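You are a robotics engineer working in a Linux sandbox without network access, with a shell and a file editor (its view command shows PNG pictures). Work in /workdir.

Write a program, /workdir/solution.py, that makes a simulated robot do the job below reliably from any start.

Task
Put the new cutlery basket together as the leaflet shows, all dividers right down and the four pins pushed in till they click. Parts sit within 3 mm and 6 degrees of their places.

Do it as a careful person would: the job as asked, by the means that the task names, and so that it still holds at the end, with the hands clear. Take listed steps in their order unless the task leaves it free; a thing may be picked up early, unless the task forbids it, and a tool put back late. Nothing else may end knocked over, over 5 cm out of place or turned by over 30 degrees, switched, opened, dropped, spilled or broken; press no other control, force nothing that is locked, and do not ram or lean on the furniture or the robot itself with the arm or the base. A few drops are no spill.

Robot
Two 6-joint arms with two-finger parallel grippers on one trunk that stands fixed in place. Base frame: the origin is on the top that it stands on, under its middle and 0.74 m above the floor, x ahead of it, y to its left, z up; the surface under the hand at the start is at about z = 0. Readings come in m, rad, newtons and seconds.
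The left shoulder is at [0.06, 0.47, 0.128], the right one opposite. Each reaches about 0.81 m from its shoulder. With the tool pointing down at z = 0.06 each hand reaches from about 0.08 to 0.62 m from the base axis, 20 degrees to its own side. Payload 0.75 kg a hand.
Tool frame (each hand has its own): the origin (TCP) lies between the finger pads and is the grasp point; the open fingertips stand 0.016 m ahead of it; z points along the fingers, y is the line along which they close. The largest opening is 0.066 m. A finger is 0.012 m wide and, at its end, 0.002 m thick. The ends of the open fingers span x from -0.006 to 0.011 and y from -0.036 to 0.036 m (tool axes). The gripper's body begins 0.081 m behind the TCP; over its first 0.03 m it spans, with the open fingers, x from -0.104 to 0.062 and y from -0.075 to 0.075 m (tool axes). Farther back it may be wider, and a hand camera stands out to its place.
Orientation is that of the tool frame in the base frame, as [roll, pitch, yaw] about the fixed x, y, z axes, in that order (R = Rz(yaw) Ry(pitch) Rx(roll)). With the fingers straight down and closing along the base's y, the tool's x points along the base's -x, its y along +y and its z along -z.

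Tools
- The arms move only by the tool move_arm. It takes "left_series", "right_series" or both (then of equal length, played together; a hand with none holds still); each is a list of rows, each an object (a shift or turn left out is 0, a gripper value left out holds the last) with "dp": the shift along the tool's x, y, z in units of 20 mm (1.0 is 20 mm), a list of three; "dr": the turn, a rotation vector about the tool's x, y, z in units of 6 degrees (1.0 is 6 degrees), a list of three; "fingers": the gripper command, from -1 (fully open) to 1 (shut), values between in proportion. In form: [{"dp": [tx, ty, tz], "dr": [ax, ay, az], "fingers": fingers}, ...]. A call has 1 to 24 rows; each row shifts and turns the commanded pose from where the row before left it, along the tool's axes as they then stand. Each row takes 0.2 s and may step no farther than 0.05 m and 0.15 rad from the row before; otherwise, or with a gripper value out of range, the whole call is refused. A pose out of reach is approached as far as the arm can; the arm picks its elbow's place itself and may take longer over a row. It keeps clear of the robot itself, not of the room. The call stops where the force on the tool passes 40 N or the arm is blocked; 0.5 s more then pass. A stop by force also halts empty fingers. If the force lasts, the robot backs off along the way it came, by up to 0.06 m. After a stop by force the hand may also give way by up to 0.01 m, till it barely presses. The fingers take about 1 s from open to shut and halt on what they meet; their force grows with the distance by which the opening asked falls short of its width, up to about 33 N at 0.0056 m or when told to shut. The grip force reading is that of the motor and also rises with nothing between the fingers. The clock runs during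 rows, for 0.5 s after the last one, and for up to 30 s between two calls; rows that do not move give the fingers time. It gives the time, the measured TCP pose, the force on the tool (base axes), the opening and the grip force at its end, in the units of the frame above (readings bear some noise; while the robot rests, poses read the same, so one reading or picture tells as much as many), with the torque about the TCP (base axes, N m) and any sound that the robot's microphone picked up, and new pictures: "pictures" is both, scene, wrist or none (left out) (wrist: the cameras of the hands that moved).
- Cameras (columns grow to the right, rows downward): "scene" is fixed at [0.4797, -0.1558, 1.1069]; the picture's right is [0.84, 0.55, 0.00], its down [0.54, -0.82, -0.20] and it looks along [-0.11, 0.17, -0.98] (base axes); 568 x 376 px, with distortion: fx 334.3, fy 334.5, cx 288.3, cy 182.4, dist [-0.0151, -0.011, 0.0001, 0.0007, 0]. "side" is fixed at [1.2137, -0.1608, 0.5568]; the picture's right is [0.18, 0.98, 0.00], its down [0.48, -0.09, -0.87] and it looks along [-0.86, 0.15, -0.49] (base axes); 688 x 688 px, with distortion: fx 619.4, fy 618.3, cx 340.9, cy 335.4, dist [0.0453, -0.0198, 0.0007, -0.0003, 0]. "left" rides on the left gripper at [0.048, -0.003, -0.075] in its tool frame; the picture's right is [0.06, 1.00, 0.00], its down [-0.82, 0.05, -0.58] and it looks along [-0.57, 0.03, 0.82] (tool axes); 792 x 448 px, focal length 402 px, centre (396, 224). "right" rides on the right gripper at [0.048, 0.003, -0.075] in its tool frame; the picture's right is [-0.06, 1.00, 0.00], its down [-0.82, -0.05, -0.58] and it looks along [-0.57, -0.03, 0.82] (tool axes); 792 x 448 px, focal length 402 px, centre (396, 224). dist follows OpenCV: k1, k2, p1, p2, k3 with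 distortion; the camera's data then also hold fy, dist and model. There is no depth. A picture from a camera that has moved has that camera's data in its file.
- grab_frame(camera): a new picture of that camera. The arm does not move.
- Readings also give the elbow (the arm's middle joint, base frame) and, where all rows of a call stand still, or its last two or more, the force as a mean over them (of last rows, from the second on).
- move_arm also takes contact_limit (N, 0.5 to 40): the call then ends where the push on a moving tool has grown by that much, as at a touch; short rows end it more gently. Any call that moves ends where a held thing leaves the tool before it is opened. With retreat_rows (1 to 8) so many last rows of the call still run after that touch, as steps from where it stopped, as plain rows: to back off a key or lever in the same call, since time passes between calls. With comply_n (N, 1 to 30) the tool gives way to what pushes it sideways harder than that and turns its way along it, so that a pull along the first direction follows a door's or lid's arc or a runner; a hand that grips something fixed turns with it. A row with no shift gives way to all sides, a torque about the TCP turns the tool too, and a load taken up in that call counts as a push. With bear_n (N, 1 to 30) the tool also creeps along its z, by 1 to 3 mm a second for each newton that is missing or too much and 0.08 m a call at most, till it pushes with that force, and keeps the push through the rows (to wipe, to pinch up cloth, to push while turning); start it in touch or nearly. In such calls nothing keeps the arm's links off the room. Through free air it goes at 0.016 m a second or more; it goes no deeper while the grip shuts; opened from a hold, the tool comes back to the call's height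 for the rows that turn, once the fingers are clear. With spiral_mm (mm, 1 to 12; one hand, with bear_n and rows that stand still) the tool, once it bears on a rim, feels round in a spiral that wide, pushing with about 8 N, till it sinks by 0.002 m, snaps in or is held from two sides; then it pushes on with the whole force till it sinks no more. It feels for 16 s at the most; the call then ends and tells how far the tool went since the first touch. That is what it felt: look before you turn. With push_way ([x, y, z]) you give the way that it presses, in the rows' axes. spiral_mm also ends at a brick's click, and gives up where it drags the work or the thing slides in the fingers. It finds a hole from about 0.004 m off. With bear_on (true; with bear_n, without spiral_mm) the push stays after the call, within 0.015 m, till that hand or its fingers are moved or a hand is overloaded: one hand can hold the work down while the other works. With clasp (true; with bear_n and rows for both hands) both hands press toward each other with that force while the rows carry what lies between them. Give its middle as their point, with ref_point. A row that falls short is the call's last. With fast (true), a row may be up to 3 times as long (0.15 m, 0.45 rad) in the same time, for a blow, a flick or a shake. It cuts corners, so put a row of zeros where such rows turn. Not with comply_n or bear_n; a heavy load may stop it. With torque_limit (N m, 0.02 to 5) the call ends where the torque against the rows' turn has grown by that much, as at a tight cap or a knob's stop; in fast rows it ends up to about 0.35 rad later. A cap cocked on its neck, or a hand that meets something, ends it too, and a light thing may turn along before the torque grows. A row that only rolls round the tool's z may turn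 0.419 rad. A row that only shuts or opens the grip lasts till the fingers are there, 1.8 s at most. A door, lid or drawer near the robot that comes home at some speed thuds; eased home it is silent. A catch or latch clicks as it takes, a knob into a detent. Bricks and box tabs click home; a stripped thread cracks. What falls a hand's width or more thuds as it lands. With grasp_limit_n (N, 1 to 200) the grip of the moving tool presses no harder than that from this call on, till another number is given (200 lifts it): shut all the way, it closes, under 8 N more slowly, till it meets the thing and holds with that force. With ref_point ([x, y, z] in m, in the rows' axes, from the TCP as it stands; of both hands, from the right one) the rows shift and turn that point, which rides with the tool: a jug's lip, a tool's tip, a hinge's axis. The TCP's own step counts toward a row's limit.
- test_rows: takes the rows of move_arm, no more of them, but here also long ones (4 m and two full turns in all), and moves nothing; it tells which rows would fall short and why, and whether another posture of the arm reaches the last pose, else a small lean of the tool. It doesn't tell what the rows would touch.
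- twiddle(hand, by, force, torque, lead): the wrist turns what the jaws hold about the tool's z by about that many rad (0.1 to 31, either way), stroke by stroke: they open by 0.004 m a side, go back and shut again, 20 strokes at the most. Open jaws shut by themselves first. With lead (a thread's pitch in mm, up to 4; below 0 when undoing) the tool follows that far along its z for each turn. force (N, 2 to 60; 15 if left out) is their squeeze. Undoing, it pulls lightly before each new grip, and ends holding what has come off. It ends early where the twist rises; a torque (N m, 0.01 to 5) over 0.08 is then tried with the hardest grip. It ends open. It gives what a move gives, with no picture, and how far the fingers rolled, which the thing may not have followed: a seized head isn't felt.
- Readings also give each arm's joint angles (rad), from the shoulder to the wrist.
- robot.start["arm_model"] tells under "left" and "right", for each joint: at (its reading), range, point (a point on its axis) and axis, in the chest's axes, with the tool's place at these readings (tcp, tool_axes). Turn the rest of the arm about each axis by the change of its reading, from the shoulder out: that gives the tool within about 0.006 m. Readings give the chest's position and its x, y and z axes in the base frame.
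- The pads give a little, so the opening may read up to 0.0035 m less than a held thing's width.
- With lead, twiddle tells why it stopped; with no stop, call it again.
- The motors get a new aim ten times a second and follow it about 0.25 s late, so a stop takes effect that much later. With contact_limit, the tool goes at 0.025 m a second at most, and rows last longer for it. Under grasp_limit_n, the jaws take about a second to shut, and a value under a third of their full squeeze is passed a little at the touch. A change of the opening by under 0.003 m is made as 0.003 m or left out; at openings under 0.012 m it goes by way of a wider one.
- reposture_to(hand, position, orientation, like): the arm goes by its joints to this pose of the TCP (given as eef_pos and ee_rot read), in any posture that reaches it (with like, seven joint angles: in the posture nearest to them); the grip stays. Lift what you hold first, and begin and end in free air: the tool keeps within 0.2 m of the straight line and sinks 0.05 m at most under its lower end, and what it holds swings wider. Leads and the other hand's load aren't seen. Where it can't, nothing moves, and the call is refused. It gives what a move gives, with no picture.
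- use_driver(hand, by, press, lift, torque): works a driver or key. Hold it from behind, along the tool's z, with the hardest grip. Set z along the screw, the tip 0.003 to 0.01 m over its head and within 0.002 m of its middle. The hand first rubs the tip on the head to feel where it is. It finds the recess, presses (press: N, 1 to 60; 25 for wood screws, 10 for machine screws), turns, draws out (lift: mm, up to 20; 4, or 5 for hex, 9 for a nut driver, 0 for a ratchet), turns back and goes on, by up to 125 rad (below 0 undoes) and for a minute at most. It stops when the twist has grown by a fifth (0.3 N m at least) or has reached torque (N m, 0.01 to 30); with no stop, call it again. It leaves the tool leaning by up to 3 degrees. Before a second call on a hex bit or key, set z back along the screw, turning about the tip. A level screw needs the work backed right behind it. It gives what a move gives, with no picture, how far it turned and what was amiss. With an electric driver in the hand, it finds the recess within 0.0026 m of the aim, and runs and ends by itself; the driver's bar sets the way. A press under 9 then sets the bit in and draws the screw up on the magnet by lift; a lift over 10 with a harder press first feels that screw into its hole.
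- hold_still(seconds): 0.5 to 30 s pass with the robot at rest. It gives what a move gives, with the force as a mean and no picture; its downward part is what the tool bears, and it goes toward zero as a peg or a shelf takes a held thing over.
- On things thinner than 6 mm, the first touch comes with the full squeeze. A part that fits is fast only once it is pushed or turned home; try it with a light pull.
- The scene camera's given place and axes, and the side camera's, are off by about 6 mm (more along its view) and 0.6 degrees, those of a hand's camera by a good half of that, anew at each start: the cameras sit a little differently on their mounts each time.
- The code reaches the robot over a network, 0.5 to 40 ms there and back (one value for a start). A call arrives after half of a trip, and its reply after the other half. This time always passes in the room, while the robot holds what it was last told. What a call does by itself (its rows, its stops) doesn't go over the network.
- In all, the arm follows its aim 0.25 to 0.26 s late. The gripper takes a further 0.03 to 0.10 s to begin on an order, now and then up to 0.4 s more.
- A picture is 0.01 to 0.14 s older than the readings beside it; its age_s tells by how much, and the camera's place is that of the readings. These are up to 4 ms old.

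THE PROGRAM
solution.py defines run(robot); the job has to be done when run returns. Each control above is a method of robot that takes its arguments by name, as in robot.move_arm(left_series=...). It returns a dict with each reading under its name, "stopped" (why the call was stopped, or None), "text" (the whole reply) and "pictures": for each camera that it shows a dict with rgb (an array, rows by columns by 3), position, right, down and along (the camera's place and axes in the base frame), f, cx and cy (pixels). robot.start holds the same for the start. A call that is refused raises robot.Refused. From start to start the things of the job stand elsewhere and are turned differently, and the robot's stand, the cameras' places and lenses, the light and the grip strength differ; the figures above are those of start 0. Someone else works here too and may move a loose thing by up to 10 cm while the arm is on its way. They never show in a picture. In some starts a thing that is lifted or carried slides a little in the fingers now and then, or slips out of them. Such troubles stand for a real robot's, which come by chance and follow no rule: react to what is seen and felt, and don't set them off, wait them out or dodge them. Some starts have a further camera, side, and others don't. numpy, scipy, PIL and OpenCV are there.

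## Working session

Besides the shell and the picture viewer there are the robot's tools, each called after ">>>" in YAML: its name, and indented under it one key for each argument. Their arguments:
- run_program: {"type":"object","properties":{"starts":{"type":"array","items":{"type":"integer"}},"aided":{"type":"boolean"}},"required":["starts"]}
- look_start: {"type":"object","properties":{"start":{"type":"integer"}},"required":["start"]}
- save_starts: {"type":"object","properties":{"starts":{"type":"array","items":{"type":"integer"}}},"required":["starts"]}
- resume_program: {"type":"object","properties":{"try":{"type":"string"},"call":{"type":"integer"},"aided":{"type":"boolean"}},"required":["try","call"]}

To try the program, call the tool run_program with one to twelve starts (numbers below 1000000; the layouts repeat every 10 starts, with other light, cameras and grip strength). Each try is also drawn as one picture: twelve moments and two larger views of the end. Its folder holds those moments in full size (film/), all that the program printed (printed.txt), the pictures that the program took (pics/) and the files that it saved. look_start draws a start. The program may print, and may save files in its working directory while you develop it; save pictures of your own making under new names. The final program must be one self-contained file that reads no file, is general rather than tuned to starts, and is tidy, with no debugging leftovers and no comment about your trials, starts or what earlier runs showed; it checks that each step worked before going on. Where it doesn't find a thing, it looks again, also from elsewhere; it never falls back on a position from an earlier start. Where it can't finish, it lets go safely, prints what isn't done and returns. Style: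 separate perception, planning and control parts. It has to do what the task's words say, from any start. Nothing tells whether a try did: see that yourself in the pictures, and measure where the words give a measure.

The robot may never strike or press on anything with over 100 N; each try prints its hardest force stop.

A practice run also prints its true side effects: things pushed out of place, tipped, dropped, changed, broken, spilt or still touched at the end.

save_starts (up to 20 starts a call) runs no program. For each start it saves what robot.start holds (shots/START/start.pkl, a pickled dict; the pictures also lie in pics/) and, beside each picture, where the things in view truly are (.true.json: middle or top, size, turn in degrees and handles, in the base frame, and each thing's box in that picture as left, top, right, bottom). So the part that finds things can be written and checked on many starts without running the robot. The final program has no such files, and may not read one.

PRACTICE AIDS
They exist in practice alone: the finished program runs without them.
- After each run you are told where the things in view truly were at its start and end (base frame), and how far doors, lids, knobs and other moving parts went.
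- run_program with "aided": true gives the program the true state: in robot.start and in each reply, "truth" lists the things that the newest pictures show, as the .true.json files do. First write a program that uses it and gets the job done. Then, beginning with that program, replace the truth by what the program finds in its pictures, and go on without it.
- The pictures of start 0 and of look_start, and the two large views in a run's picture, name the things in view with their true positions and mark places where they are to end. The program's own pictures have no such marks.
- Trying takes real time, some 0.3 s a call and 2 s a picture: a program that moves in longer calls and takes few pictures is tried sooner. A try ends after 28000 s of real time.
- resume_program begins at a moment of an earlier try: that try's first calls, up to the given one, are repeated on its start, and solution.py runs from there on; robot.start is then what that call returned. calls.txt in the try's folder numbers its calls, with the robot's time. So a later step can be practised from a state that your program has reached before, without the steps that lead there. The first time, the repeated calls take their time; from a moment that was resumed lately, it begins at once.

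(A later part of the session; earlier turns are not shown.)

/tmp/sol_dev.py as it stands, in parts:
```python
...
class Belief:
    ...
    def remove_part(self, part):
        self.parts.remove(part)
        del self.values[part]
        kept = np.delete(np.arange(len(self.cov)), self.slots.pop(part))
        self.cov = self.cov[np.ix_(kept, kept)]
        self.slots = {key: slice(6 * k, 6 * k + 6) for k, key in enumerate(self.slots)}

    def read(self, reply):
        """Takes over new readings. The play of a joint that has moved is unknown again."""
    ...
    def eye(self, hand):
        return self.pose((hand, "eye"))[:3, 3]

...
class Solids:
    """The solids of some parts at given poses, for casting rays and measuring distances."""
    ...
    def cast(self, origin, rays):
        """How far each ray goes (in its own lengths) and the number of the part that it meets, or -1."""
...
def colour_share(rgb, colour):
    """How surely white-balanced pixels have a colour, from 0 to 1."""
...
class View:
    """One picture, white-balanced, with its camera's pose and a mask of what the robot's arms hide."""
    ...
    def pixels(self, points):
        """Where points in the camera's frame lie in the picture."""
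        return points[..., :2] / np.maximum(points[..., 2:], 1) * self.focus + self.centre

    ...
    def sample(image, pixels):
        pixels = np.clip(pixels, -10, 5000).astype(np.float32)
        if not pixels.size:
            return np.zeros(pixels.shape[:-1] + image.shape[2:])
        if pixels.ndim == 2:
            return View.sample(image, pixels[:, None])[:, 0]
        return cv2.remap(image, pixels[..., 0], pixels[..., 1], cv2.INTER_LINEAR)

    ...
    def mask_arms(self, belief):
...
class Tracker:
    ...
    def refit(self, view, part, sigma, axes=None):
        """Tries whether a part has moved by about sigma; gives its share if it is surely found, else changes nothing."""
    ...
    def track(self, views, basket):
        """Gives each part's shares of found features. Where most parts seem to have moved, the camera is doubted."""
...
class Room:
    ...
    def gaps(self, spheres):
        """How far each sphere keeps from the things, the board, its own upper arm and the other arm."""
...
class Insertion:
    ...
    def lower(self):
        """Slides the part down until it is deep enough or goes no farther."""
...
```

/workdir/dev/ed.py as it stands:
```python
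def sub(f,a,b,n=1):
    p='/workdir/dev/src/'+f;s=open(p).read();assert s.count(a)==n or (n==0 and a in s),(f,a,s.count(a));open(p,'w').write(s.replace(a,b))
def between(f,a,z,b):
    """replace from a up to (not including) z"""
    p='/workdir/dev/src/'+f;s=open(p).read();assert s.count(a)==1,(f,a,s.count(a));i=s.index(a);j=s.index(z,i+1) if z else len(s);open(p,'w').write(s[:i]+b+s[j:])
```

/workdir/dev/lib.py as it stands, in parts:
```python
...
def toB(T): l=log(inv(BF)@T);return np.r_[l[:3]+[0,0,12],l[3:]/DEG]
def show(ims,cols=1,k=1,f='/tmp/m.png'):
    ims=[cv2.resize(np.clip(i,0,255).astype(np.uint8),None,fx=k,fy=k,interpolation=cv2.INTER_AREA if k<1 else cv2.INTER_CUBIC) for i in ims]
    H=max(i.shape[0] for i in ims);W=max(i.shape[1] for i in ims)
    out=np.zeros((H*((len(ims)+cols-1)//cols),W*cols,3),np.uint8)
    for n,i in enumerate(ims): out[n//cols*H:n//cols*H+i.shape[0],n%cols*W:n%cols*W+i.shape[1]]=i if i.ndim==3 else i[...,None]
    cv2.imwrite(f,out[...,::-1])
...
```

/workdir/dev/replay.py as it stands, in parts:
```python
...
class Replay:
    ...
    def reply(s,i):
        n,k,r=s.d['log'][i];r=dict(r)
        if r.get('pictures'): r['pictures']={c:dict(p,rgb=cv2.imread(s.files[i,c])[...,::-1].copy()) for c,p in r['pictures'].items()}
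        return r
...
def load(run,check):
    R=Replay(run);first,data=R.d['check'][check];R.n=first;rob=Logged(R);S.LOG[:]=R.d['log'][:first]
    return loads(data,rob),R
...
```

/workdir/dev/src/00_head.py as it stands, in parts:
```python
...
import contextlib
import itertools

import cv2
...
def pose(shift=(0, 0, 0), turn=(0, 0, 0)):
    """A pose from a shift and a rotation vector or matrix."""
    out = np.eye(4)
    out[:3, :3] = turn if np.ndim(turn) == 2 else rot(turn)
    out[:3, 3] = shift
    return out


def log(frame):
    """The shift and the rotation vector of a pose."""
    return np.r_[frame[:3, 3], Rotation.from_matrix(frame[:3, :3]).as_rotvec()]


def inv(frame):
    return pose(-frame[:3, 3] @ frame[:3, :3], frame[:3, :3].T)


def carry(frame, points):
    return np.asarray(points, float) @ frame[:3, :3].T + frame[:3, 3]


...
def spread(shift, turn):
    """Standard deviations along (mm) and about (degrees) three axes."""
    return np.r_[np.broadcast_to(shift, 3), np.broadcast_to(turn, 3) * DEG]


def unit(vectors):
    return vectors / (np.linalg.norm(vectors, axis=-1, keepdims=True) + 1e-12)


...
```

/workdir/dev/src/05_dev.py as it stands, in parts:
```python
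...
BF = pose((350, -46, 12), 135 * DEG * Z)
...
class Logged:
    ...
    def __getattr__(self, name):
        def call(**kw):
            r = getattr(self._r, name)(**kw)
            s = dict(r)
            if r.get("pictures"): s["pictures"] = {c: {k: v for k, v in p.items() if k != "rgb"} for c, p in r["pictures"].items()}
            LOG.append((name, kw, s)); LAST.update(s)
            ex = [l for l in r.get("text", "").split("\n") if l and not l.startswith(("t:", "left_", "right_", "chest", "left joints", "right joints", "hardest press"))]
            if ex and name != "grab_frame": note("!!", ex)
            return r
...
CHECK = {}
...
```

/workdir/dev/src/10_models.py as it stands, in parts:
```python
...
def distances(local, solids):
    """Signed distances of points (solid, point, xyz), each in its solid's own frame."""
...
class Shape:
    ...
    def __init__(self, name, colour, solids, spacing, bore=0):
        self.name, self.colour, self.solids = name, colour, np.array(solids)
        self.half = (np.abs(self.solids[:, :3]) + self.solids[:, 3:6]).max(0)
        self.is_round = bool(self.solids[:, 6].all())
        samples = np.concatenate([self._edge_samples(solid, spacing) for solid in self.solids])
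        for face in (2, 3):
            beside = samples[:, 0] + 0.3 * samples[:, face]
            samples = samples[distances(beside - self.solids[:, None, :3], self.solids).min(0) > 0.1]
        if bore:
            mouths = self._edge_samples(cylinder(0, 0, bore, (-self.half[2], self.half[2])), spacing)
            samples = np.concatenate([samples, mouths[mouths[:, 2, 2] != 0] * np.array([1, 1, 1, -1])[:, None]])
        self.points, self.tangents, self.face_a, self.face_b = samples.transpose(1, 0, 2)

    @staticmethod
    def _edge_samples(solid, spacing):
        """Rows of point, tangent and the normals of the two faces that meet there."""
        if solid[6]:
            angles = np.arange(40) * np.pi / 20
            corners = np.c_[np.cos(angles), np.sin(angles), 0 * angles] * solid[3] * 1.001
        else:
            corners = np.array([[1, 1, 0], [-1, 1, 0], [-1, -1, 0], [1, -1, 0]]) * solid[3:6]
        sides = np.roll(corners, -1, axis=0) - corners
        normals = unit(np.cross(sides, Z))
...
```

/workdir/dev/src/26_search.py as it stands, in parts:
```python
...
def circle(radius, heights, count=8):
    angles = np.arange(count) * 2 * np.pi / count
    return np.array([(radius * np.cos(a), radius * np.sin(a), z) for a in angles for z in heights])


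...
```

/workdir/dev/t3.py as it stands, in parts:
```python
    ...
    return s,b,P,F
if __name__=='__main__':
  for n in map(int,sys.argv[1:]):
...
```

```bash
cd /workdir/dev && sed -n '/^59 long/,/^125/p' ../runs/017_start103/notes.txt | cut -c1-170 | head -60; cat ov.py | cut -c1-250
```

```text
59 long divider left (-9,-0,42|-0) -> [  0.  -51.5] tilt 10
59   move right 37 (-307,293,358|-21)
61   move left 21 (21,-1,115|16)
64    see l lo [0.9] ba9 lo5 lo5 sh7 pi8
68    settle 2 [-0.5  0.3 -0.5 -0.2 -0.1 -0.2]
69    see l lo [0.76] ba9
69    settle 0 [-0.3  0.2 -0.   0.3 -0.  -0.2]
70   gripped 3.1 [-0.2 -0.8 -0.9 -0.5 -0.1  0.3]
71 CHECKPOINT 71 156s
71   move left 3 (12,-51,142|-16)
72 !! ['stopped in row 4 (left hand): the held thing left the tool; the commanded pose is now the measured one']
72 TROUBLE the left arm was stopped: stopped in row 4 (left hand): the held thing left the tool; the commanded pose is now the measured one 
74   move left 16 (276,-102,358|23)
75   move left 18 (358,-372,358|-21)
78 CHECKPOINT 78 168s
79 long divider [(0.7, '(-12,-5,0|-2)'), (0.69, '(-16,-31,0|-2)'), (0.55, '(-213,22,0|-90)'), (0.28, '(-158,-50,0|22)'), (0.27, '(-97,-52,0|22)'), (0.26, '(126,14,0|22)')
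79   watch right 0.7
79   move right 25 (-30,70,273|-11)
82    see r ba [0.81] lo8 lo7 ri8 pi9 pi9 pi9 pi9 po8 po6
82 long divider [(0.75, '(-3,-18,0|2)'), (0.42, '(-198,-48,0|-90)'), (0.34, '(-166,-50,0|20)'), (0.31, '(-86,-46,0|18)'), (0.28, '(31,-39,0|-2)'), (0.27, '(-222,-126,0|-1
82  add long divider (-198,-42,37|-90) True False
82 long divider right (-198,-42,37|-90) -> [0. 0.] tilt 10
82   move right 13 (-198,-12,110|-11)
85    see r lo [0.85] ba6 lo8 lo8 sh7 pi9
87    settle 0 [ 0.1 -0.5  0.1  0.  -0.1  0.2]
88    see r lo [0.82] lo5 lo8
88    settle 0 [ 0.4 -0.1  0.6  0.  -0.   0.2]
89   gripped 3.1 [ 0.3  0.6  1.4 -0.1  0.1 -0.3]
90 CHECKPOINT 90 189s
90   move right 23 (-27,0,139|-0)
91   watch left 2.2
91   move left 21 (171,-299,332|50)
94    see lr lo [0.73, 0.79] ba88 lo7 lo8 sh7 sh6 sh6 ri8 pi9 pi99 pi9
94    off [-1.2 -0.8 73.4 -0.8  2.2  0.4] 0.4 hold [-2.4  0.1 -8.1 -0.3 -2.3  0.1]
97    settle 2 [ 0.1 -0.4  0.5 -0.1 -0.   0.1]
99    see lr lo [0.75, 0.79] ba78 lo6 lo8 sh6 sh6 sh6 ri8 pi9 pi98 pi9
99    off [-0.8  0.1 58.4 -0.6 -0.2  0.1] 0.3 hold [-3.4  0.1 -8.1 -0.3 -2.3  0.1]
101    settle 2 [ 0.1  0.4  0.   0.1  0.4 -0.2]
102    entered -3.3
104    see lr lo [0.73, 0.85] ba78 lo7 lo8 sh7 sh6 sh6 ri8 pi9 pi9 pi9
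104    off [-1.4 -0.6 51.5 -0.1  1.4 -0.1] 0.4 hold [-3.6  0.  -7.7 -0.3 -4.1  0.1]
105   watch left 2.5
107    see lr lo [0.7, 0.75] ba78 lo7 lo8 sh7 sh6 sh6 ri8 pi9 pi99 pi9
107    off [-1.1 -1.5 64.   0.   1.7 -0.2] 0.4 hold [-2.9  0.1 -8.  -0.3 -4.3 -0. ]
115    settle 7 [ 0.2 -0.7 -0.1 -0.5  0.2  0.8]
117    see lr lo [0.73, 0.77] ba78 lo7 lo8 sh7 sh6 sh7 ri8 pi9 pi99 pi9
117    off [-1.  -0.3 61.3  0.2 -0.2 -0.1] 0.3 hold [-3.7  0.  -7.9 -0.3 -4.3  0.1]
121    settle 4 [ 0.2  0.5 -0.1 -0.4  0.3  0.2]
122    entered -4.4
124    see lr lo [0.75] ba78 lo7 lo8 sh7 sh6 sh7 ri8 pi9 pi9 pi9
124    off [-2.7  1.3 49.8  1.9  2.2  0.3] 0.6 hold [-4.   0.  -7.8  0.1 -6.5  0.2]
125   watch left 2.5
"""overlays of the looks at given calls: python3 ov.py RUN CHECKPOINT CALL[l|r]... [k=zoom] [raw] [crop=half]"""
from replay import *
run,frm=sys.argv[1],int(sys.argv[2]);want=[a for a in sys.argv[3:] if a[0].isdigit()];opt=dict((a.split('=')+[1])[:2] for a in sys.argv[3:] if not a[0].isdigit())
ims=[];k=float(opt.get('k',1));half=int(opt.get('crop',0))
def h(sc,views,part,found):
    n=len(S.LOG)
    for v in views:
        if str(n) in want or '%d%s'%(n,v.hand[0]) in want:
            im=overlay(sc.tracker,v,k,parts=[part] if 'only' in opt else None,gain=float(opt.get('gain',1))) if 'raw' not in opt else cv2.resize(v.rgb*float(opt.get('gain',1)),None,fx=k,fy=k,interpolation=cv2.INTER_CUBIC)
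            if half:
                c=(v.pixels(carry(inv(v.frame),sc.belief.pose(part)[:3,3]))*k).astype(int);x=np.clip(c[0]-half,0,im.shape[1]-2*half);y=np.clip(c[1]-half,0,im.shape[0]-2*half);im=im[y:y+2*half,x:x+2*half]
            im=np.clip(im,0,255).astype(np.uint8).copy();cv2.putText(im,'%d%s'%(n,v.hand[0]),(4,16),0,.6,(255,0,0),2);ims.append(im)
S.HOOK['seen']=h
job=replay(run,max(int(a.rstrip('lr')) for a in want)+1,frm)
show(ims,int(opt.get('cols',2)),float(opt.get('s',1)))
```

View /workdir/runs/017_start103/film.png

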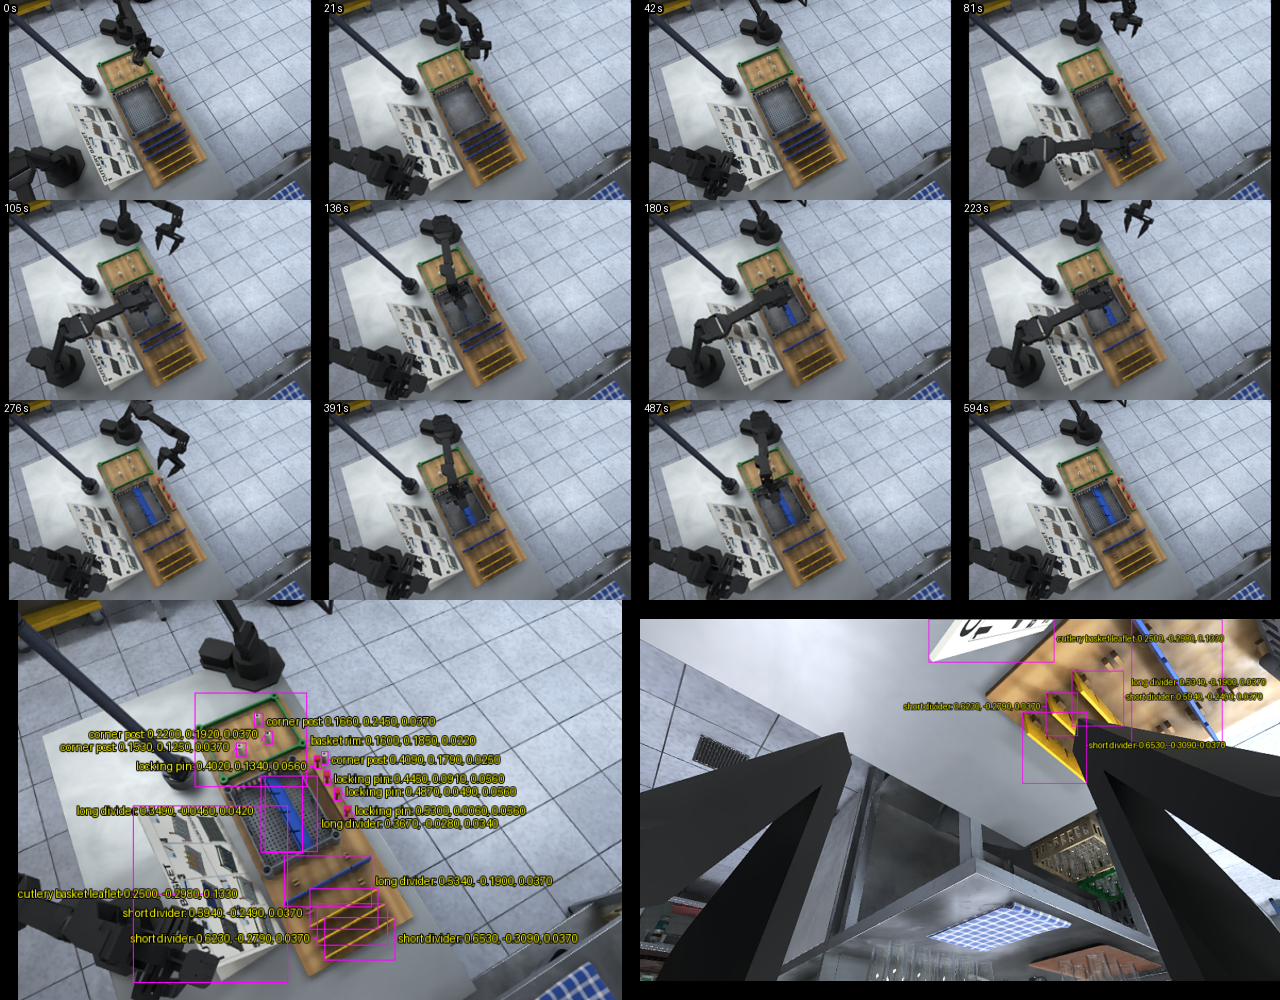

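```bash
cd /workdir/dev && ls ../runs/017_start104/film | head -20; for s in 104 105; do grep -n -B8 -A3 "left the tool" ../runs/017_start$s/notes.txt | head -16 | cut -c1-150; done; python3 - <<'EOF'
import cv2,glob,numpy as np,os
def last(run,cam,after,n):
    f=sorted((f for f in glob.glob(f'/workdir/runs/{run}/pics/*_{cam}.png')),key=lambda f:int(os.path.basename(f).split('_')[0]))
    return f
for r in ('017_start103','017_start104','017_start105'):
    print(r,[os.path.basename(f) for f in last(r,'scene',0,0)])
EOF
```

```text
00_0s.png
01_43s.png
02_112s.png
03_183s.png
04_301s.png
05_456s.png
06_711s.png
07_849s.png
08_974s.png
09_1143s.png
10_1375s.png
11_1592s.png
230-200   move right 23 (-322,6,110|-11)
231-203    see r sh [0.96] sh8 sh7
232-207    settle 2 [-0.2  0.3  0.5  0.2 -0.2 -0. ]
233-208    see r sh [0.81] sh7 sh6
234-208    settle 0 [-0.1  0.   0.4  0.2 -0.2  0. ]
235-209   gripped 3.0 [-2.5  0.7 -0.6 -0.  -0.1  0.1]
236-210 CHECKPOINT 210 401s
237-210   move right 12 (-73,23,142|-11)
238:211 !! ['stopped in row 6 (right hand): the held thing left the tool; the commanded pose is now the measured one']
239:211 TROUBLE the right arm was stopped: stopped in row 6 (right hand): the held thing left the tool; the commanded pose is now the measured one 
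240-213   move left 20 (300,-290,358|-22)
241-214   move left 6 (358,-372,358|-21)
242-216   move right 15 (-166,213,358|-18)
192-147 CHECKPOINT 147 297s
193-147 short divider right (-319,-33,37|-90) -> [66.5  0. ] tilt 10
194-147   move right 22 (-319,3,110|-11)
195-150    see r sh [0.87] sh8 sh6
196-152    settle 0 [-0.3 -0.5 -0.   0.1  0.  -0.1]
197-153    see r sh [0.78] sh6 sh2
198-156    settle 3 [ 0.2 -0.2  0.3  0.1 -0.   0. ]
199-157   gripped 3.0 [-0.9  0.4 -1.9 -0.2  0.1 -0. ]
200:158 !! ['stopped in row 6 (right hand): the held thing left the tool; the commanded pose is now the measured one']
201:158 TROUBLE the right arm was stopped: stopped in row 6 (right hand): the held thing left the tool; the commanded pose is now the measured one 
202-160   move left 22 (288,-262,358|-23)
203-161   move left 8 (358,-372,358|-21)
204-163   move right 18 (-222,233,358|-19)
017_start103 ['000_scene.png', '009_scene.png', '022_scene.png', '100_scene.png']
017_start104 ['000_scene.png', '009_scene.png', '022_scene.png', '253_scene.png', '338_scene.png', '449_scene.png', '511_scene.png', '560_scene.png', '609_scene.png', '657_scene.png', '711_scene.png', '762_scene.png']
017_start105 ['000_scene.png', '009_scene.png', '022_scene.png', '198_scene.png']
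```

```bash
cd /workdir/dev && cat > pic.py <<'EOF'
"""raw pictures by log index: python3 pic.py RUN:IDX[,IDX..] ... [cols= s= gain= box=x0,y0,x1,y1] (next picture at or after IDX; IDXs = scene)"""
from replay import *
opt=dict(a.split('=') for a in sys.argv[1:] if '=' in a);ims=[]
for a in (a for a in sys.argv[1:] if '=' not in a):
    run,idx=a.split(':');R=Replay(glob.glob(f'/workdir/runs/{run[:3]}_start{run[3:]}')[0].split('/')[-1])
    for i in idx.split(','):
        cam={'s':'scene','l':'left','r':'right'}.get(i[-1]);i=int(i.rstrip('slr'))
        j,c=min(k for k in R.files if k[0]>=i and (k[1]==cam if cam else True));im=cv2.imread(R.files[j,c])[...,::-1]*float(opt.get('gain',1))
        if c=='scene': im=cv2.resize(im[80:360,140:460],None,fx=1.6,fy=1.6,interpolation=cv2.INTER_CUBIC)
        im=np.clip(im,0,255).astype(np.uint8).copy();cv2.putText(im,'%s %d%s'%(run,j,c[0]),(4,16),0,.6,(255,0,0),2);ims.append(im)
show(ims,int(opt.get('cols',2)),float(opt.get('s',1)))
EOF
LOUD= python3 pic.py 017103:80 017104:218,492 017105:166 s=0.8 gain=1.2
```

```text
(no output)
```

View /tmp/m.png

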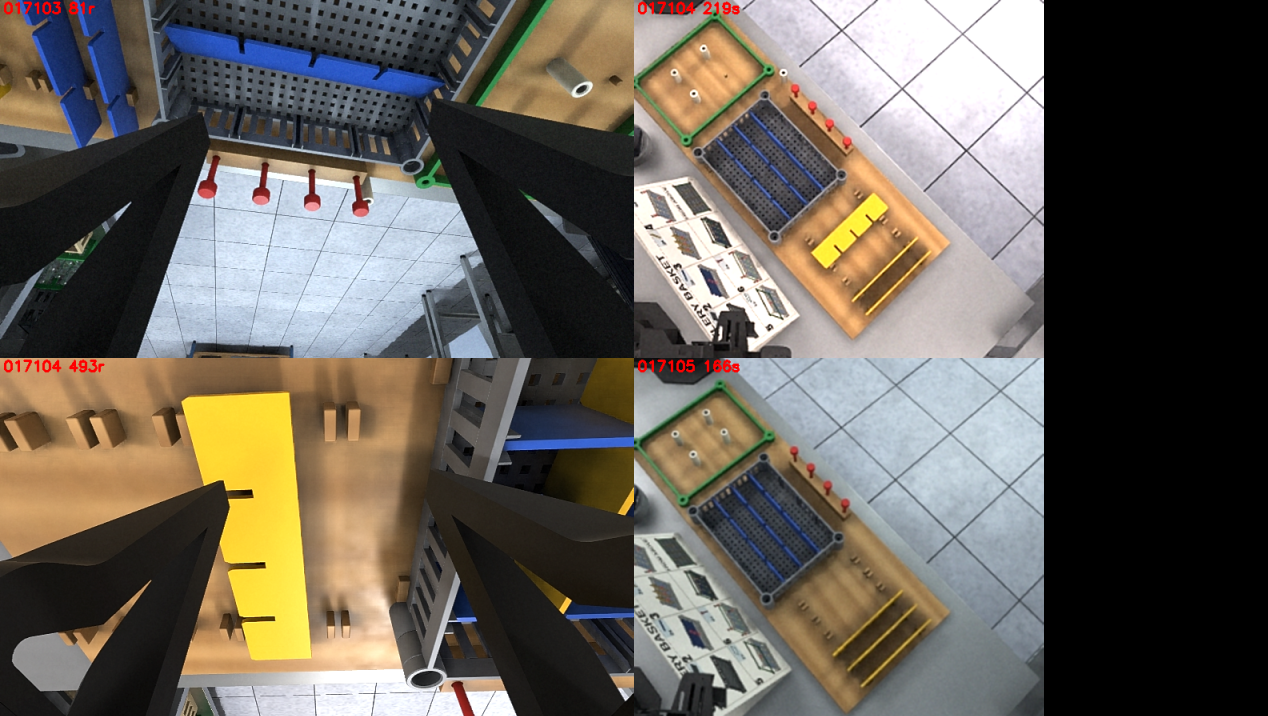

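```bash
cd /workdir/dev && grep -n "short divider\|refit\|doubted" ../runs/017_start105/notes.txt | head -12 | cut -c1-230; sed -n '/^202 short/,/^215/p' ../runs/017_start105/notes.txt | cut -c1-150; echo; grep -n "rim\|refit\|doubted" ../runs/017_start106/notes.txt | cut -c1-200 | head -12; grep -o "^[0-9]* .* ri[0-9]*" ../runs/017_start106/notes.txt | awk '{print $1,$NF}' | tail -22 | tr '\n' ' '; sed -n '/^427 post/,/^466/p' ../runs/017_start106/notes.txt | grep "see\|move\|CHECK" | cut -c1-140; grep -c "left the tool" ../runs/01[56]*/notes.txt
```

```text
21:16 short divider [(0.3, '(-334,-39,0|-90)'), (0.26, '(166,20,0|-90)'), (0.22, '(-377,-22,0|-90)')]
22:16  add short divider (-334,-39,37|-90) False False
23:16  add short divider (166,20,37|-90) False False
24:16  add short divider (-377,-22,37|-90) False False
54:30 short divider [(0.72, '(-402,-35,0|-90)'), (0.7, '(-362,-37,0|-90)'), (0.23, '(-426,-173,0|-110)'), (0.22, '(-426,-63,0|-110)'), (0.21, '(-426,86,0|-70)'), (0.21, '(-426,14,0|-70)')]
55:30  add short divider (-362,-35,37|-90) True False
68:36 short divider []
73:39 short divider []
78:41 short divider []
83:44 short divider []
89:46 short divider []
95:48 short divider [(0.41, '(-439,-25,0|-92)'), (0.33, '(-465,-25,0|-88)'), (0.23, '(-418,-59,0|-68)'), (0.21, '(-416,19,0|-111)')]
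202 short divider right (-405,16,35|-91) -> [0. 0.] tilt 15
202   move right 22 (-403,56,108|-17)
205    see r sh [0.0] sh7
205   watch right 0.8
205   move right 16 (-316,39,234|-18)
207    see r sh [0.56] sh8
207   move right 16 (-403,56,108|-17)
210    settle 0 [-0.4  0.4  0.1  0.1 -0.1 -0. ]
211    see r sh [] sh4
211    settle 0 [-0.4  0.4  0.1  0.1 -0.1 -0. ]
212   gripped 2.8 [ 0.9  1.7  2.1 -0.3  0.3 -0.1]
213 CHECKPOINT 213 409s
213   move right 19 (-3,23,139|-15)
214   watch left 1.3
214   move left 5 (257,-2,281|64)
217    see lr sh [0.56, 0.33] ba89 lo89 lo85 lo8 pi0 pi9 pi6 pi9 sh8 sh98
217    off [-2.1  1.3 78.3  0.  -0.3  0.3] 0.6 hold [-0.5 -0.2  1.3  0.1  0.4  0.1]
226    settle 7 [-0.7 -0.5 -0.2 -0.1  0.2 -0.6]
228    see lr sh [0.57, 0.43] ba69 lo89 lo86 lo88 pi4 pi9 pi4 pi9 sh8 sh98
228    off [ 0.7  0.3 63.5  0.4 -1.2  0.1] 0.4 hold [-0.6 -0.2  1.3  0.1  0.5  0.1]
229    entered -9.2
231    see lr sh [0.58, 0.38] ba68 lo88 lo8 lo88 pi7 pi9 pi3 pi9 sh8 sh98
231    off [ 1.  -0.6 46.6 -0.1 -1.1 -0. ] 0.5 hold [-0.6 -0.2  1.5  0.2  2.2  0.1]
232    lowered 36.2 [1.0, 2.8, 3.9]
233    lowered 26.8 [-2.8, -3.0, 3.1]
234    lowered 24.2 [0.7, 0.2, 14.1]
239    see lr sh [0.76, 0.84] ba77 lo98 lo88 lo88 pi99 pi99 pi59 pi99 sh8 sh98
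239   seated [ 1.9 -0.4 24.9  0.1 -2.9 -0.1]
239 CHECKPOINT 239 448s
239   press left tilt 20
239   move right 28 (-307,293,358|-21)
241   move left 17 (-3,-80,169|31)
243    see l sh [0.97] ba8 lo8 lo7 lo8 pi8 sh8
250    settle 5 [-0.5 -0.  -0.4  0.2 -0.   0. ]
251    push 2 [ 0.8 -2.5 29.9] [4.5, -5.4, 8.5]
252    push 5 [ 0.5 -2.5 29.5] [4.0, -6.9, 13.8]
253    push 10 [-0.6 -1.1 29.2] [4.1, -6.0, 17.9]
254    push 14 [-0.8 -0.9 29.1] [4.7, -4.5, 23.3]
255    push 18 [-1.2 -0.6 29. ] [2.4, -2.2, 25.2]
256    push 23 [-1.6  0.1 28.9] [-1.2, 0.6, 29.2]
259    see l sh [0.96] ba8 lo8 lo7 lo8 pi9 sh8
259   pressed [ 0.9  0.1 28.5] [25.  14.5]
259 CHECKPOINT 259 486s
259   press left tilt 10
259   move left 2 (-6,-80,164|16)
261    see l sh [0.91] ba8 lo7 lo7 lo7 pi8 pi9 sh8
264    settle 1 [-0.6 -0.3 -0.2  0.1 -0.1 -0.1]
265    push 2 [-0.3  0.7 29.2] [0.0, -0.7, 7.0]
266    push 5 [-0.3  0.6 29.1] [-7.4, 9.0, 9.8]
267    push 9 [-0.2  0.6 29. ] [3.8, -3.2, 18.1]
268    push 14 [-1.   0.9 29. ] [2.6, -1.8, 22.1]
269    push 18 [-1.6  1.8 28.9] [-3.0, 4.4, 22.0]
270    push 23 [-1.7  1.9 28.9] [2.5, -1.4, 30.2]
273    see l sh [0.89] ba8 lo8 lo7 lo8 pi8 pi9 sh8
273   pressed [-1.3  2.1 28.6] [30.1 18.5]
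273 CHECKPOINT 273 512s
273   press left tilt 10
273   move left 1 (-6,-80,169|16)
275    see l sh [0.89] ba8 lo8 lo7 lo8 pi8 pi9 sh8
277    settle 0 [ 0.1  0.4 -0.2 -0.1  0.  -0. ]
278    push 2 [-4.6 -7.4 29.2] [-1.7, 6.3, 4.9]
279    push 5 [-5.2 -7.  28.9] [8.0, -6.4, 14.8]
280    push 10 [-6.3 -5.9 28.6] [8.4, -10.2, 17.7]
281    push 14 [-6.7 -5.4 28.6] [1.4, -2.1, 17.5]
282    push 18 [-7.1 -4.9 28.7] [8.8, -14.5, 24.4]
283 !! ['stops so far: 1, the hardest at 40 N', 'stopped in row 4 (left hand): the force on the tool passed its limit at 40 N (the readings are from a
284 !! ['stops so far: 1, the hardest at 40 N']
285 !! ['stops so far: 1, the hardest at 40 N']
286 !! ['stops so far: 1, the hardest at 40 N']
287    see l sh [0.77] ba8 lo8 lo8 lo8 pi9 sh8
287   pressed [-0.7  1.6 27. ] [28.4 16.6]
287 CHECKPOINT 287 539s
287   press left tilt 10
287   move left 1 (-6,-80,167|-16)
288 !! ['stops so far: 1, the hardest at 40 N']
289    see l sh [0.9] ba8 lo8 lo7 lo8 pi8 pi9 sh8
290 !! ['stops so far: 1, the hardest at 40 N']
291 !! ['stops so far: 1, the hardest at 40 N']
292 !! ['stops so far: 1, the hardest at 40 N']
293 !! ['stops so far: 1, the hardest at 40 N']
293    settle 2 [-0.3 -0.6 -0.1  0.1 -0.   0. ]
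294 !! ['stops so far: 1, the hardest at 40 N']
294    push 2 [ 7.7  7.2 30.5] [0.8, -10.0, 9.2]
295 !! ['stops so far: 1, the hardest at 40 N']
295    push 5 [ 6.5  8.2 30.3] [-4.5, -2.0, 9.9]
296 !! ['stops so far: 1, the hardest at 40 N']
296    push 10 [ 5.3  7.7 29.9] [-6.8, 2.7, 13.5]
297 !! ['stops so far: 1, the hardest at 40 N']
297    push 14 [ 5.2  7.7 29.7] [2.8, -7.5, 22.1]
298 !! ['stops so far: 1, the hardest at 40 N']
298    push 18 [ 5.   7.9 29.6] [-7.4, 8.4, 19.8]
299 !! ['stops so far: 1, the hardest at 40 N']
299    push 23 [ 4.8  7.8 29.5] [-6.3, 8.4, 25.0]
300 !! ['stops so far: 1, the hardest at 40 N']
301 !! ['stops so far: 1, the hardest at 40 N']
302    see l sh [0.99] ba8 lo8 lo8 lo8 pi9 pi8 pi9 sh8
302   pressed [-1.2  1.9 28.1] [29.4 17.4]
302 CHECKPOINT 302 569s
302   press left tilt 10
302   move left 1 (-6,-80,168|-16)
303 !! ['stops so far: 1, the hardest at 40 N']
304    see l sh [0.88] ba8 lo8 lo8 lo8 pi9 pi9 sh8
305 !! ['stops so far: 1, the hardest at 40 N']
306 !! ['stops so far: 1, the hardest at 40 N']
307 !! ['stops so far: 1, the hardest at 40 N']
308 !! ['stops so far: 1, the hardest at 40 N']
309 !! ['stops so far: 1, the hardest at 40 N']
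310 !! ['stops so far: 1, the hardest at 40 N']
311 !! ['stops so far: 1, the hardest at 40 N']
312 !! ['stops so far: 1, the hardest at 40 N']
313 !! ['stops so far: 1, the hardest at 40 N']
313    settle 7 [ 0.5  0.4  0.3 -0.1  0.1 -0. ]
314 !! ['stops so far: 1, the hardest at 40 N']
314    push 2 [-24.  -13.1  24.8] [0.1, 4.6, 5.8]
315 !! ['stops so far: 1, the hardest at 40 N']
315    push 3 [-22.2 -14.6  24.6] [-7.3, 5.6, 11.3]
316 !! ['stops so far: 1, the hardest at 40 N']
316    push 7 [-21.5 -14.8  24.7] [-9.3, 3.2, 15.6]
317 !! ['stops so far: 1, the hardest at 40 N']
317    push 12 [-21.1 -15.1  24.5] [-14.5, 4.3, 17.8]
318 !! ['stops so far: 1, the hardest at 40 N']
318    push 16 [-20.3 -15.2  24.4] [-12.5, -3.8, 24.7]
319 !! ['stops so far: 1, the hardest at 40 N']
319    push 21 [-19.9 -15.4  24.4] [-23.1, 3.2, 24.9]
320 !! ['stops so far: 1, the hardest at 40 N']
321 !! ['stops so far: 1, the hardest at 40 N']
322    see l sh [0.69] ba8 lo8 lo7 lo7 pi9 sh8
322   pressed [-0.4  2.4 27.4] [36.5 24.3]
322 CHECKPOINT 322 605s
322   press left tilt 20
322   move left 3 (-3,-80,175|31)
323 !! ['stops so far: 1, the hardest at 40 N']
324    see l sh [0.97] ba8 lo8 lo8 lo8 pi9 pi8 sh8
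325 !! ['stops so far: 1, the hardest at 40 N']
326 !! ['stops so far: 1, the hardest at 40 N']
326    settle 0 [ 0.   0.2 -0.2  0.   0.   0. ]
327 !! ['stops so far: 1, the hardest at 40 N']
327    push 2 [11.   1.7 30.3] [3.6, -6.8, 8.1]
328 !! ['stops so far: 1, the hardest at 40 N']
328    push 4 [10.4  2.2 30. ] [5.2, -6.6, 12.7]
329 !! ['stops so far: 1, the hardest at 40 N']
329    push 9 [ 8.2  4.6 30. ] [6.0, -6.3, 15.7]
330 !! ['stops so far: 1, the hardest at 40 N']
330    push 13 [ 6.9  6.1 29.9] [3.5, -1.2, 18.7]
331 !! ['stops so far: 1, the hardest at 40 N']
331    push 18 [ 6.7  6.3 29.9] [5.0, -2.8, 22.0]
332 !! ['stops so far: 1, the hardest at 40 N']
332    push 22 [ 6.5  6.5 29.8] [-0.9, 6.1, 22.7]
333 !! ['stops so far: 1, the hardest at 40 N']
334 !! ['stops so far: 1, the hardest at 40 N']
335    see l sh [0.94] ba8 lo8 lo8 lo8 pi9 pi9 sh8
335   pressed [ 1.9  0.4 30.7] [25.3 15.9]
335 CHECKPOINT 335 636s
335 TROUBLE a short divider does not go right down 
336 !! ['stops so far: 1, the hardest at 40 N']
336   move left 15 (273,-114,358|23)
337 !! ['stops so far: 1, the hardest at 40 N']
337   move left 17 (358,-372,358|-21)
338 !! ['stops so far: 1, the hardest at 40 N']
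339 !! ['stops so far: 1, the hardest at 40 N']
339   move right 1 (-308,294,358|-21)
340 !! ['stops so far: 1, the hardest at 40 N']
341 !! ['stops so far: 1, the hardest at 40 N']
341 CHECKPOINT 341 643s
341 TROUBLE a short divider does not go right down 
341   move left 1 (357,-371,358|-21)
342 !! ['stops so far: 1, the hardest at 40 N']
343 !! ['stops so far: 1, the hardest at 40 N']
343   move right 1 (-308,294,358|-21)
344 !! ['stops so far: 1, the hardest at 40 N']
345 !! ['stops so far: 1, the hardest at 40 N']
345 CHECKPOINT 345 645s
345 TROUBLE a short divider does not go right down 
346 !! ['stops so far: 1, the hardest at 40 N']
347 !! ['stops so far: 1, the hardest at 40 N']
347 CHECKPOINT 347 646s
347 TROUBLE a short divider does not go right down 
348 !! ['stops so far: 1, the hardest at 40 N']
349 !! ['stops so far: 1, the hardest at 40 N']
349 CHECKPOINT 349 647s
349 TROUBLE a short divider does not go right down 
350 !! ['stops so far: 1, the hardest at 40 N']
351 !! ['stops so far: 1, the hardest at 40 N']
351 CHECKPOINT 351 648s
351 TROUBLE a short divider does not go right down 
352 !! ['stops so far: 1, the hardest at 40 N']
353 !! ['stops so far: 1, the hardest at 40 N']
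353 CHECKPOINT 353 649s
353 TROUBLE a short divider does not go right down 
354 !! ['stops so far: 1, the hardest at 40 N']
355 !! ['stops so far: 1, the hardest at 40 N']
356 !! ['stops so far: 1, the hardest at 40 N']
357 !! ['stops so far: 1, the hardest at 40 N']

24:16 rim [(0.98, '(294,-26,0|-90)'), (0.36, '(296,-139,0|-90)'), (0.36, '(296,91,0|-90)'), (0.31, '(178,-24,0|-90)'), (0.31, '(413,-26,0|-90)'), (0.3, '(55,-49,0|0)')]
25:16  add rim (294,-26,22|-90) False False
33:18    refit pin [ 1.   4.7 -2.4 -0.5  0.5  0. ]
165:172    refit post [ 0.5 -0.4  1.3 -0.4  0.2  0. ]
288:333    camera doubted left 0.41
295:340    camera doubted left 0.45
368:445    refit rim [ -6.6  -9.2 -13.9   0.    0.4  -0.2]
381:465 TROUBLE no arm can bring a rim to its place 
387:472 TROUBLE no arm can bring a rim to its place 
391:476 TROUBLE no arm can bring a rim to its place 
393:478 TROUBLE no arm can bring a rim to its place 
395:480 TROUBLE no arm can bring a rim to its place 
422 ri0 427 ri0 430 ri0 434 ri1 442 ri 442 ri 445 ri 445 ri70 456 ri70 459 ri70 465 ri70 465 ri 469 ri 470 ri 472 ri 474 ri 476 ri 478 ri 480 ri 483 ri 485 ri 487 ri 427   move left 15 (339,-74,110|0)
430    see l po [0.93] ba9 ri0
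434    see l po [0.89] ri1
441 CHECKPOINT 441 797s
441   move left 9 (139,-103,141|-1)
442   move right 11 (49,55,234|-27)
445    see rl po [0.98, 0.87] ba88 lo8 lo4 sh9 sh8 sh9 ri70 pi9 pi9 pi9 pi98 lo6
456    see rl po [0.96, 0.89] ba88 lo8 lo5 sh9 sh9 ri70 pi9 pi9 pi9 pi98
459    see rl po [0.81, 0.87] ba88 lo9 sh8 ri70 pi9 pi9 pi9 pi94
465    see rl po [0.82, 0.91] ba88 lo9 lo7 sh9 sh9 sh9 ri70 pi99 pi99 pi9 pi98 lo8
465 CHECKPOINT 465 832s
466   move left 11 (272,-122,358|23)
../runs/015_start20/notes.txt:2
../runs/015_start24/notes.txt:0
../runs/016_start30/notes.txt:0
../runs/016_start41/notes.txt:2
../runs/016_start53/notes.txt:2
../runs/016_start65/notes.txt:0
../runs/016_start88/notes.txt:0
```

```bash
cd /workdir/dev
cat > /tmp/e3.py <<'EOF'
import sys; sys.path.insert(0,'/workdir/dev')
from ed import *
sub('05_dev.py','"hardest press"))','"hardest press", "stops so far"))')
sub('00_head.py','import itertools\n','import functools\nimport itertools\n')
sub('10_models.py','''            beside = samples[:, 0] + 0.3 * samples[:, face]
            samples = samples[distances(beside - self.solids[:, None, :3], self.solids).min(0) > 0.1]
''','''            samples = samples[self.gaps(samples[:, 0] + 0.3 * samples[:, face]) > 0.1]
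''')
sub('10_models.py','''    @staticmethod
    def _edge_samples''','''    def gaps(self, points):
        return distances(points - self.solids[:, None, :3], self.solids).min(0)

    @functools.cached_property
    def skin(self):
        """Points spread evenly over the surface, in random order, and the normals there."""
        points = np.random.default_rng(0).uniform(-self.half - 1, self.half + 1, (150000, 3))
        points = points[np.abs(self.gaps(points)) < 0.4][:3000]
        return points, unit(np.transpose([self.gaps(points + 0.01 * axis) - self.gaps(points) for axis in (X, Y, Z)]))

    @staticmethod
    def _edge_samples''')
s=open('/workdir/dev/src/26_search.py').read()
s+='''

class Silhouettes:
    """Seeks the pose in which a part covers the pixels of its colour that no other part explains."""
    CELL = 4

    def __init__(self, views, shape, others):
        self.views, self.shape, self.layers = views, shape, []
        alike = np.array([part.shape.colour == shape.colour for part in others.owners] + [False])
        for view in views:
            size = view.free.shape[::-1]
            grid = np.dstack(np.meshgrid(*(np.arange(0, side, self.CELL) + (self.CELL - 1) / 2 for side in size)))
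            depth, owner = others.cast(view.frame[:3, 3], view.rays(grid).reshape(-1, 3) @ view.frame[:3, :3].T)
            depth, taken = (cv2.resize(np.float32(image).reshape(grid.shape[:2]), size, interpolation=cv2.INTER_NEAREST)
                            for image in (np.minimum(depth, 1e4), alike[owner]))
            telling = view.free * (1 - cv2.dilate(taken, np.ones((9, 9))))
            self.layers.append(np.float32(np.dstack([telling * colour_share(view.rgb, shape.colour), telling, depth])))

    def patch(self, centre, reach):
        """Where the largest unexplained patch of the last view lies, if there is one near the table's top."""
        view, mask = self.views[-1], cv2.morphologyEx(np.uint8(self.layers[-1][..., 0] > 0.5), cv2.MORPH_OPEN, np.ones((3, 3)))
        _, _, stats, middles = cv2.connectedComponentsWithStats(mask)
        rays = view.rays(middles[1:]) @ view.frame[:3, :3].T
        depths = (view.frame[2, 3] - 40) / np.maximum(-rays[:, 2], 1e-3)
        places = view.frame[:3, 3] + depths[:, None] * rays
        areas = stats[1:, 4] * (depths / view.focus) ** 2 * (np.linalg.norm(places - centre, axis=1) < reach)
        return places[areas.argmax()] if areas.max(initial=0) > 2.5 * self.shape.half.max() else None

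    def scores(self, turns, places, count, strictness):
        """For many poses, the area of colour that the part would cover less that of other colours."""
        points, normals = (values[:count] for values in self.shape.skin)
        total = 0
        for view, layers in zip(self.views, self.layers):
            to_camera = inv(view.frame)
            axes = (to_camera[:3, :3] @ turns.as_matrix()).transpose(0, 2, 1)
            seen = points @ axes + carry(to_camera, places)[:, None]
            area = np.maximum(-((normals @ axes) * seen).sum(-1), 0) / np.maximum(seen[..., 2], 60) ** 3
            colour, telling, depth = np.moveaxis(view.sample(layers, view.pixels(seen)), -1, 0)
            gain = (colour - strictness * (telling - colour)) * (seen[..., 2] < depth + 4) * (seen[..., 2] > 20)
            total = total + (area * gain).mean(1)
        return total

    def search(self, start, sigma, rng, axes=np.eye(4), may_flip=False):
        """Breeds ever better poses within about sigma of a start, along and about the given axes of its frame."""
        def poses(genes):
            turns = (Rotation.from_matrix((start @ axes)[:3, :3]) * Rotation.from_euler("xyz", genes[:, 3:6])
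                     * Rotation.from_matrix(axes[:3, :3].T))
            places = carry(start @ axes, genes[:, :3]) - turns.apply(axes[:3, 3])
            return turns * Rotation.from_rotvec(np.pi * genes[:, 6:] * X), places

        genes = np.c_[rng.normal(size=(4000, 6)) * sigma, rng.integers(0, 1 + may_flip, 4000)]
        genes[0] = 0
        for progress in np.linspace(0, 1, 30):
            scores = self.scores(*poses(genes), int(120 * 10 ** progress), min(0.2 + 1.5 * progress, 1))
            best = genes[np.argsort(-scores)[:int(60 * 0.15 ** progress)]]
            young = best[rng.integers(0, len(best), int(900 * 0.2 ** progress))]
            step = np.minimum(sigma, spread(40, 30)) * 0.7 * 0.03 ** progress
            young[:, :6] += rng.normal(size=(len(young), 6)) * step * rng.choice((0, 0.3, 1), (len(young), 6))
            young[:, 6] += may_flip * (rng.random(len(young)) < 0.15)
            genes = np.vstack([best, young])
        turns, places = poses(genes[:1])
        return pose(places[0], turns.as_matrix()[0])
'''
open('/workdir/dev/src/26_search.py','w').write(s)
EOF
python3 /tmp/e3.py && cat > t_sil.py <<'EOF'
"""silhouette search on recorded pictures: RUN CHECK shape idx,idx,..  (known parts of that colour near 'drop=x,y' are removed)"""
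from replay import *
def gather(run,check,idx,drop=None):
    job,R=load(run,check);b=job.belief;tr=job.scout.tracker;V=[]
    if drop:
        p=min(b.parts,key=lambda p:np.hypot(*(toB(b.pose(p))[:2]-drop)));b.remove_part(p)
    for i in range(R.n,max(idx)+1):
        n,k,r=R.d['log'][i]
        if n!='grab_frame': b.read(r);continue
        c=k['camera']
        if c=='scene': continue
        v=View(R.reply(i)['pictures'][c],c);v.mask_arms(b);tr.track([v],job.planner.basket)
        if i in idx: V.append(v)
    return job,V
def draw(v,shape,T,sil=None):
    im=np.clip(v.rgb*1.2,0,255).astype(np.uint8).copy()
    if sil is not None: im[sil[...,0]>.5]=im[sil[...,0]>.5]//2+np.uint8([0,127,0])
    for u in v.pixels(carry(inv(v.frame)@T,shape.points)): cv2.circle(im,tuple((u*8).astype(int)),6,(255,0,0),-1,cv2.LINE_AA,3)
    return im
if __name__=='__main__':
    run,check,shape,idx=sys.argv[1],int(sys.argv[2]),globals()[sys.argv[3]],[int(a) for a in sys.argv[4].split(',')]
    job,V=gather(run,check,idx,eval(sys.argv[5]) if len(sys.argv)>5 else None);b=job.belief
    t=time.time();sil=Silhouettes(V,shape,Solids([(p,b.pose(p)) for p in b.parts]));print('maps %.1f'%(time.time()-t))
    spot=sil.patch(BF[:3,3],480);print('patch',toB(pose(spot))[:3])
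    for seed in range(6):
        t=time.time();T=sil.search(pose(spot),spread((35,35,20),(180,15,180)),np.random.default_rng(seed),may_flip=True)
        Tb=inv(BF)@T;print(toB(T)[:3],'x',Tb[:3,0],'z',Tb[:3,2],'%.3g'%(1e6*sil.scores(Rotation.from_matrix([T[:3,:3]]),T[None,:3,3],3000,1)[0]),'%.1fs'%(time.time()-t))
    show([draw(v,shape,T,L) for v,L in zip(V,sil.layers)],2,.8)
EOF
LOUD= python3 - <<'EOF'
import pickle
for r,a,z in (('017_start103',72,110),('017_start104',211,250)):
    d=pickle.load(open(f'/workdir/runs/{r}/log.pkl','rb'));print([c for c in sorted(d['check']) if a<=c<=z],[(i,k['camera'][0]) for i,(n,k,_) in enumerate(d['log']) if n=='grab_frame' and a<i<z])
EOF
```

```text
[78, 90] [(78, 's'), (81, 'r'), (84, 'r'), (87, 'r'), (92, 'l'), (93, 'r'), (97, 'l'), (98, 'r'), (102, 'l'), (103, 'r'), (105, 'l'), (106, 'r')]
[219] [(219, 's'), (221, 'r'), (224, 'r'), (227, 'l'), (229, 'r'), (231, 'r'), (233, 'r'), (235, 'r'), (237, 'r'), (238, 'r'), (241, 'r'), (243, 'r'), (245, 'l'), (247, 'r'), (249, 'l')]
```

```bash
cd /workdir/dev && LOUD= python3 t_sil.py 017_start103 78 LONG 81,92,93 2>&1 | tail -8; LOUD= python3 t_sil.py 017_start104 219 SHORT 221,224,229,231 2>&1 | tail -8
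```

```text
maps 0.8
patch [ -9.02 -21.04  40.  ]
[ -8.52 -25.62  34.1 ] x [ 1.    0.01 -0.01] z [-0.   -0.81 -0.59] 6.88 1.5s
[ -8.56 -25.49  34.25] x [ 1.    0.   -0.01] z [-0.   -0.81 -0.59] 6.88 1.4s
[ -9.28 -23.59  32.42] x [-1.   -0.01 -0.02] z [-0.02  0.84  0.54] 6.52 1.4s
[ -9.58 -24.98  33.76] x [ 1.    0.01 -0.01] z [-0.   -0.82 -0.57] 6.82 1.4s
[ -8.55 -25.56  34.24] x [ 1.    0.   -0.01] z [-0.   -0.81 -0.58] 6.88 1.4s
[ -9.53 -22.81  32.63] x [-1.   -0.   -0.02] z [-0.01  0.86  0.51] 6.49 1.4s
maps 0.9
patch [-249.23  -31.66   40.  ]
[-245.37  -32.09   30.08] x [ 0.01 -1.   -0.01] z [-1.   -0.01  0.03] 10.7 1.6s
[-245.47  -31.9    30.1 ] x [ 0.01 -1.   -0.01] z [-1.   -0.01  0.06] 10.7 1.6s
[-245.37  -32.05   29.77] x [ 0.01 -1.   -0.  ] z [-1.   -0.01  0.03] 10.7 1.6s
[-245.53  -31.7    30.42] x [ 0.01 -1.   -0.01] z [-1.   -0.01  0.04] 10.6 1.6s
[-245.31  -32.07   29.89] x [ 0.01 -1.   -0.01] z [-1.   -0.01  0.03] 10.7 1.6s
[-245.52  -32.17   30.08] x [ 0.01 -1.   -0.01] z [-1.   -0.01  0.05] 10.7 1.6s
```

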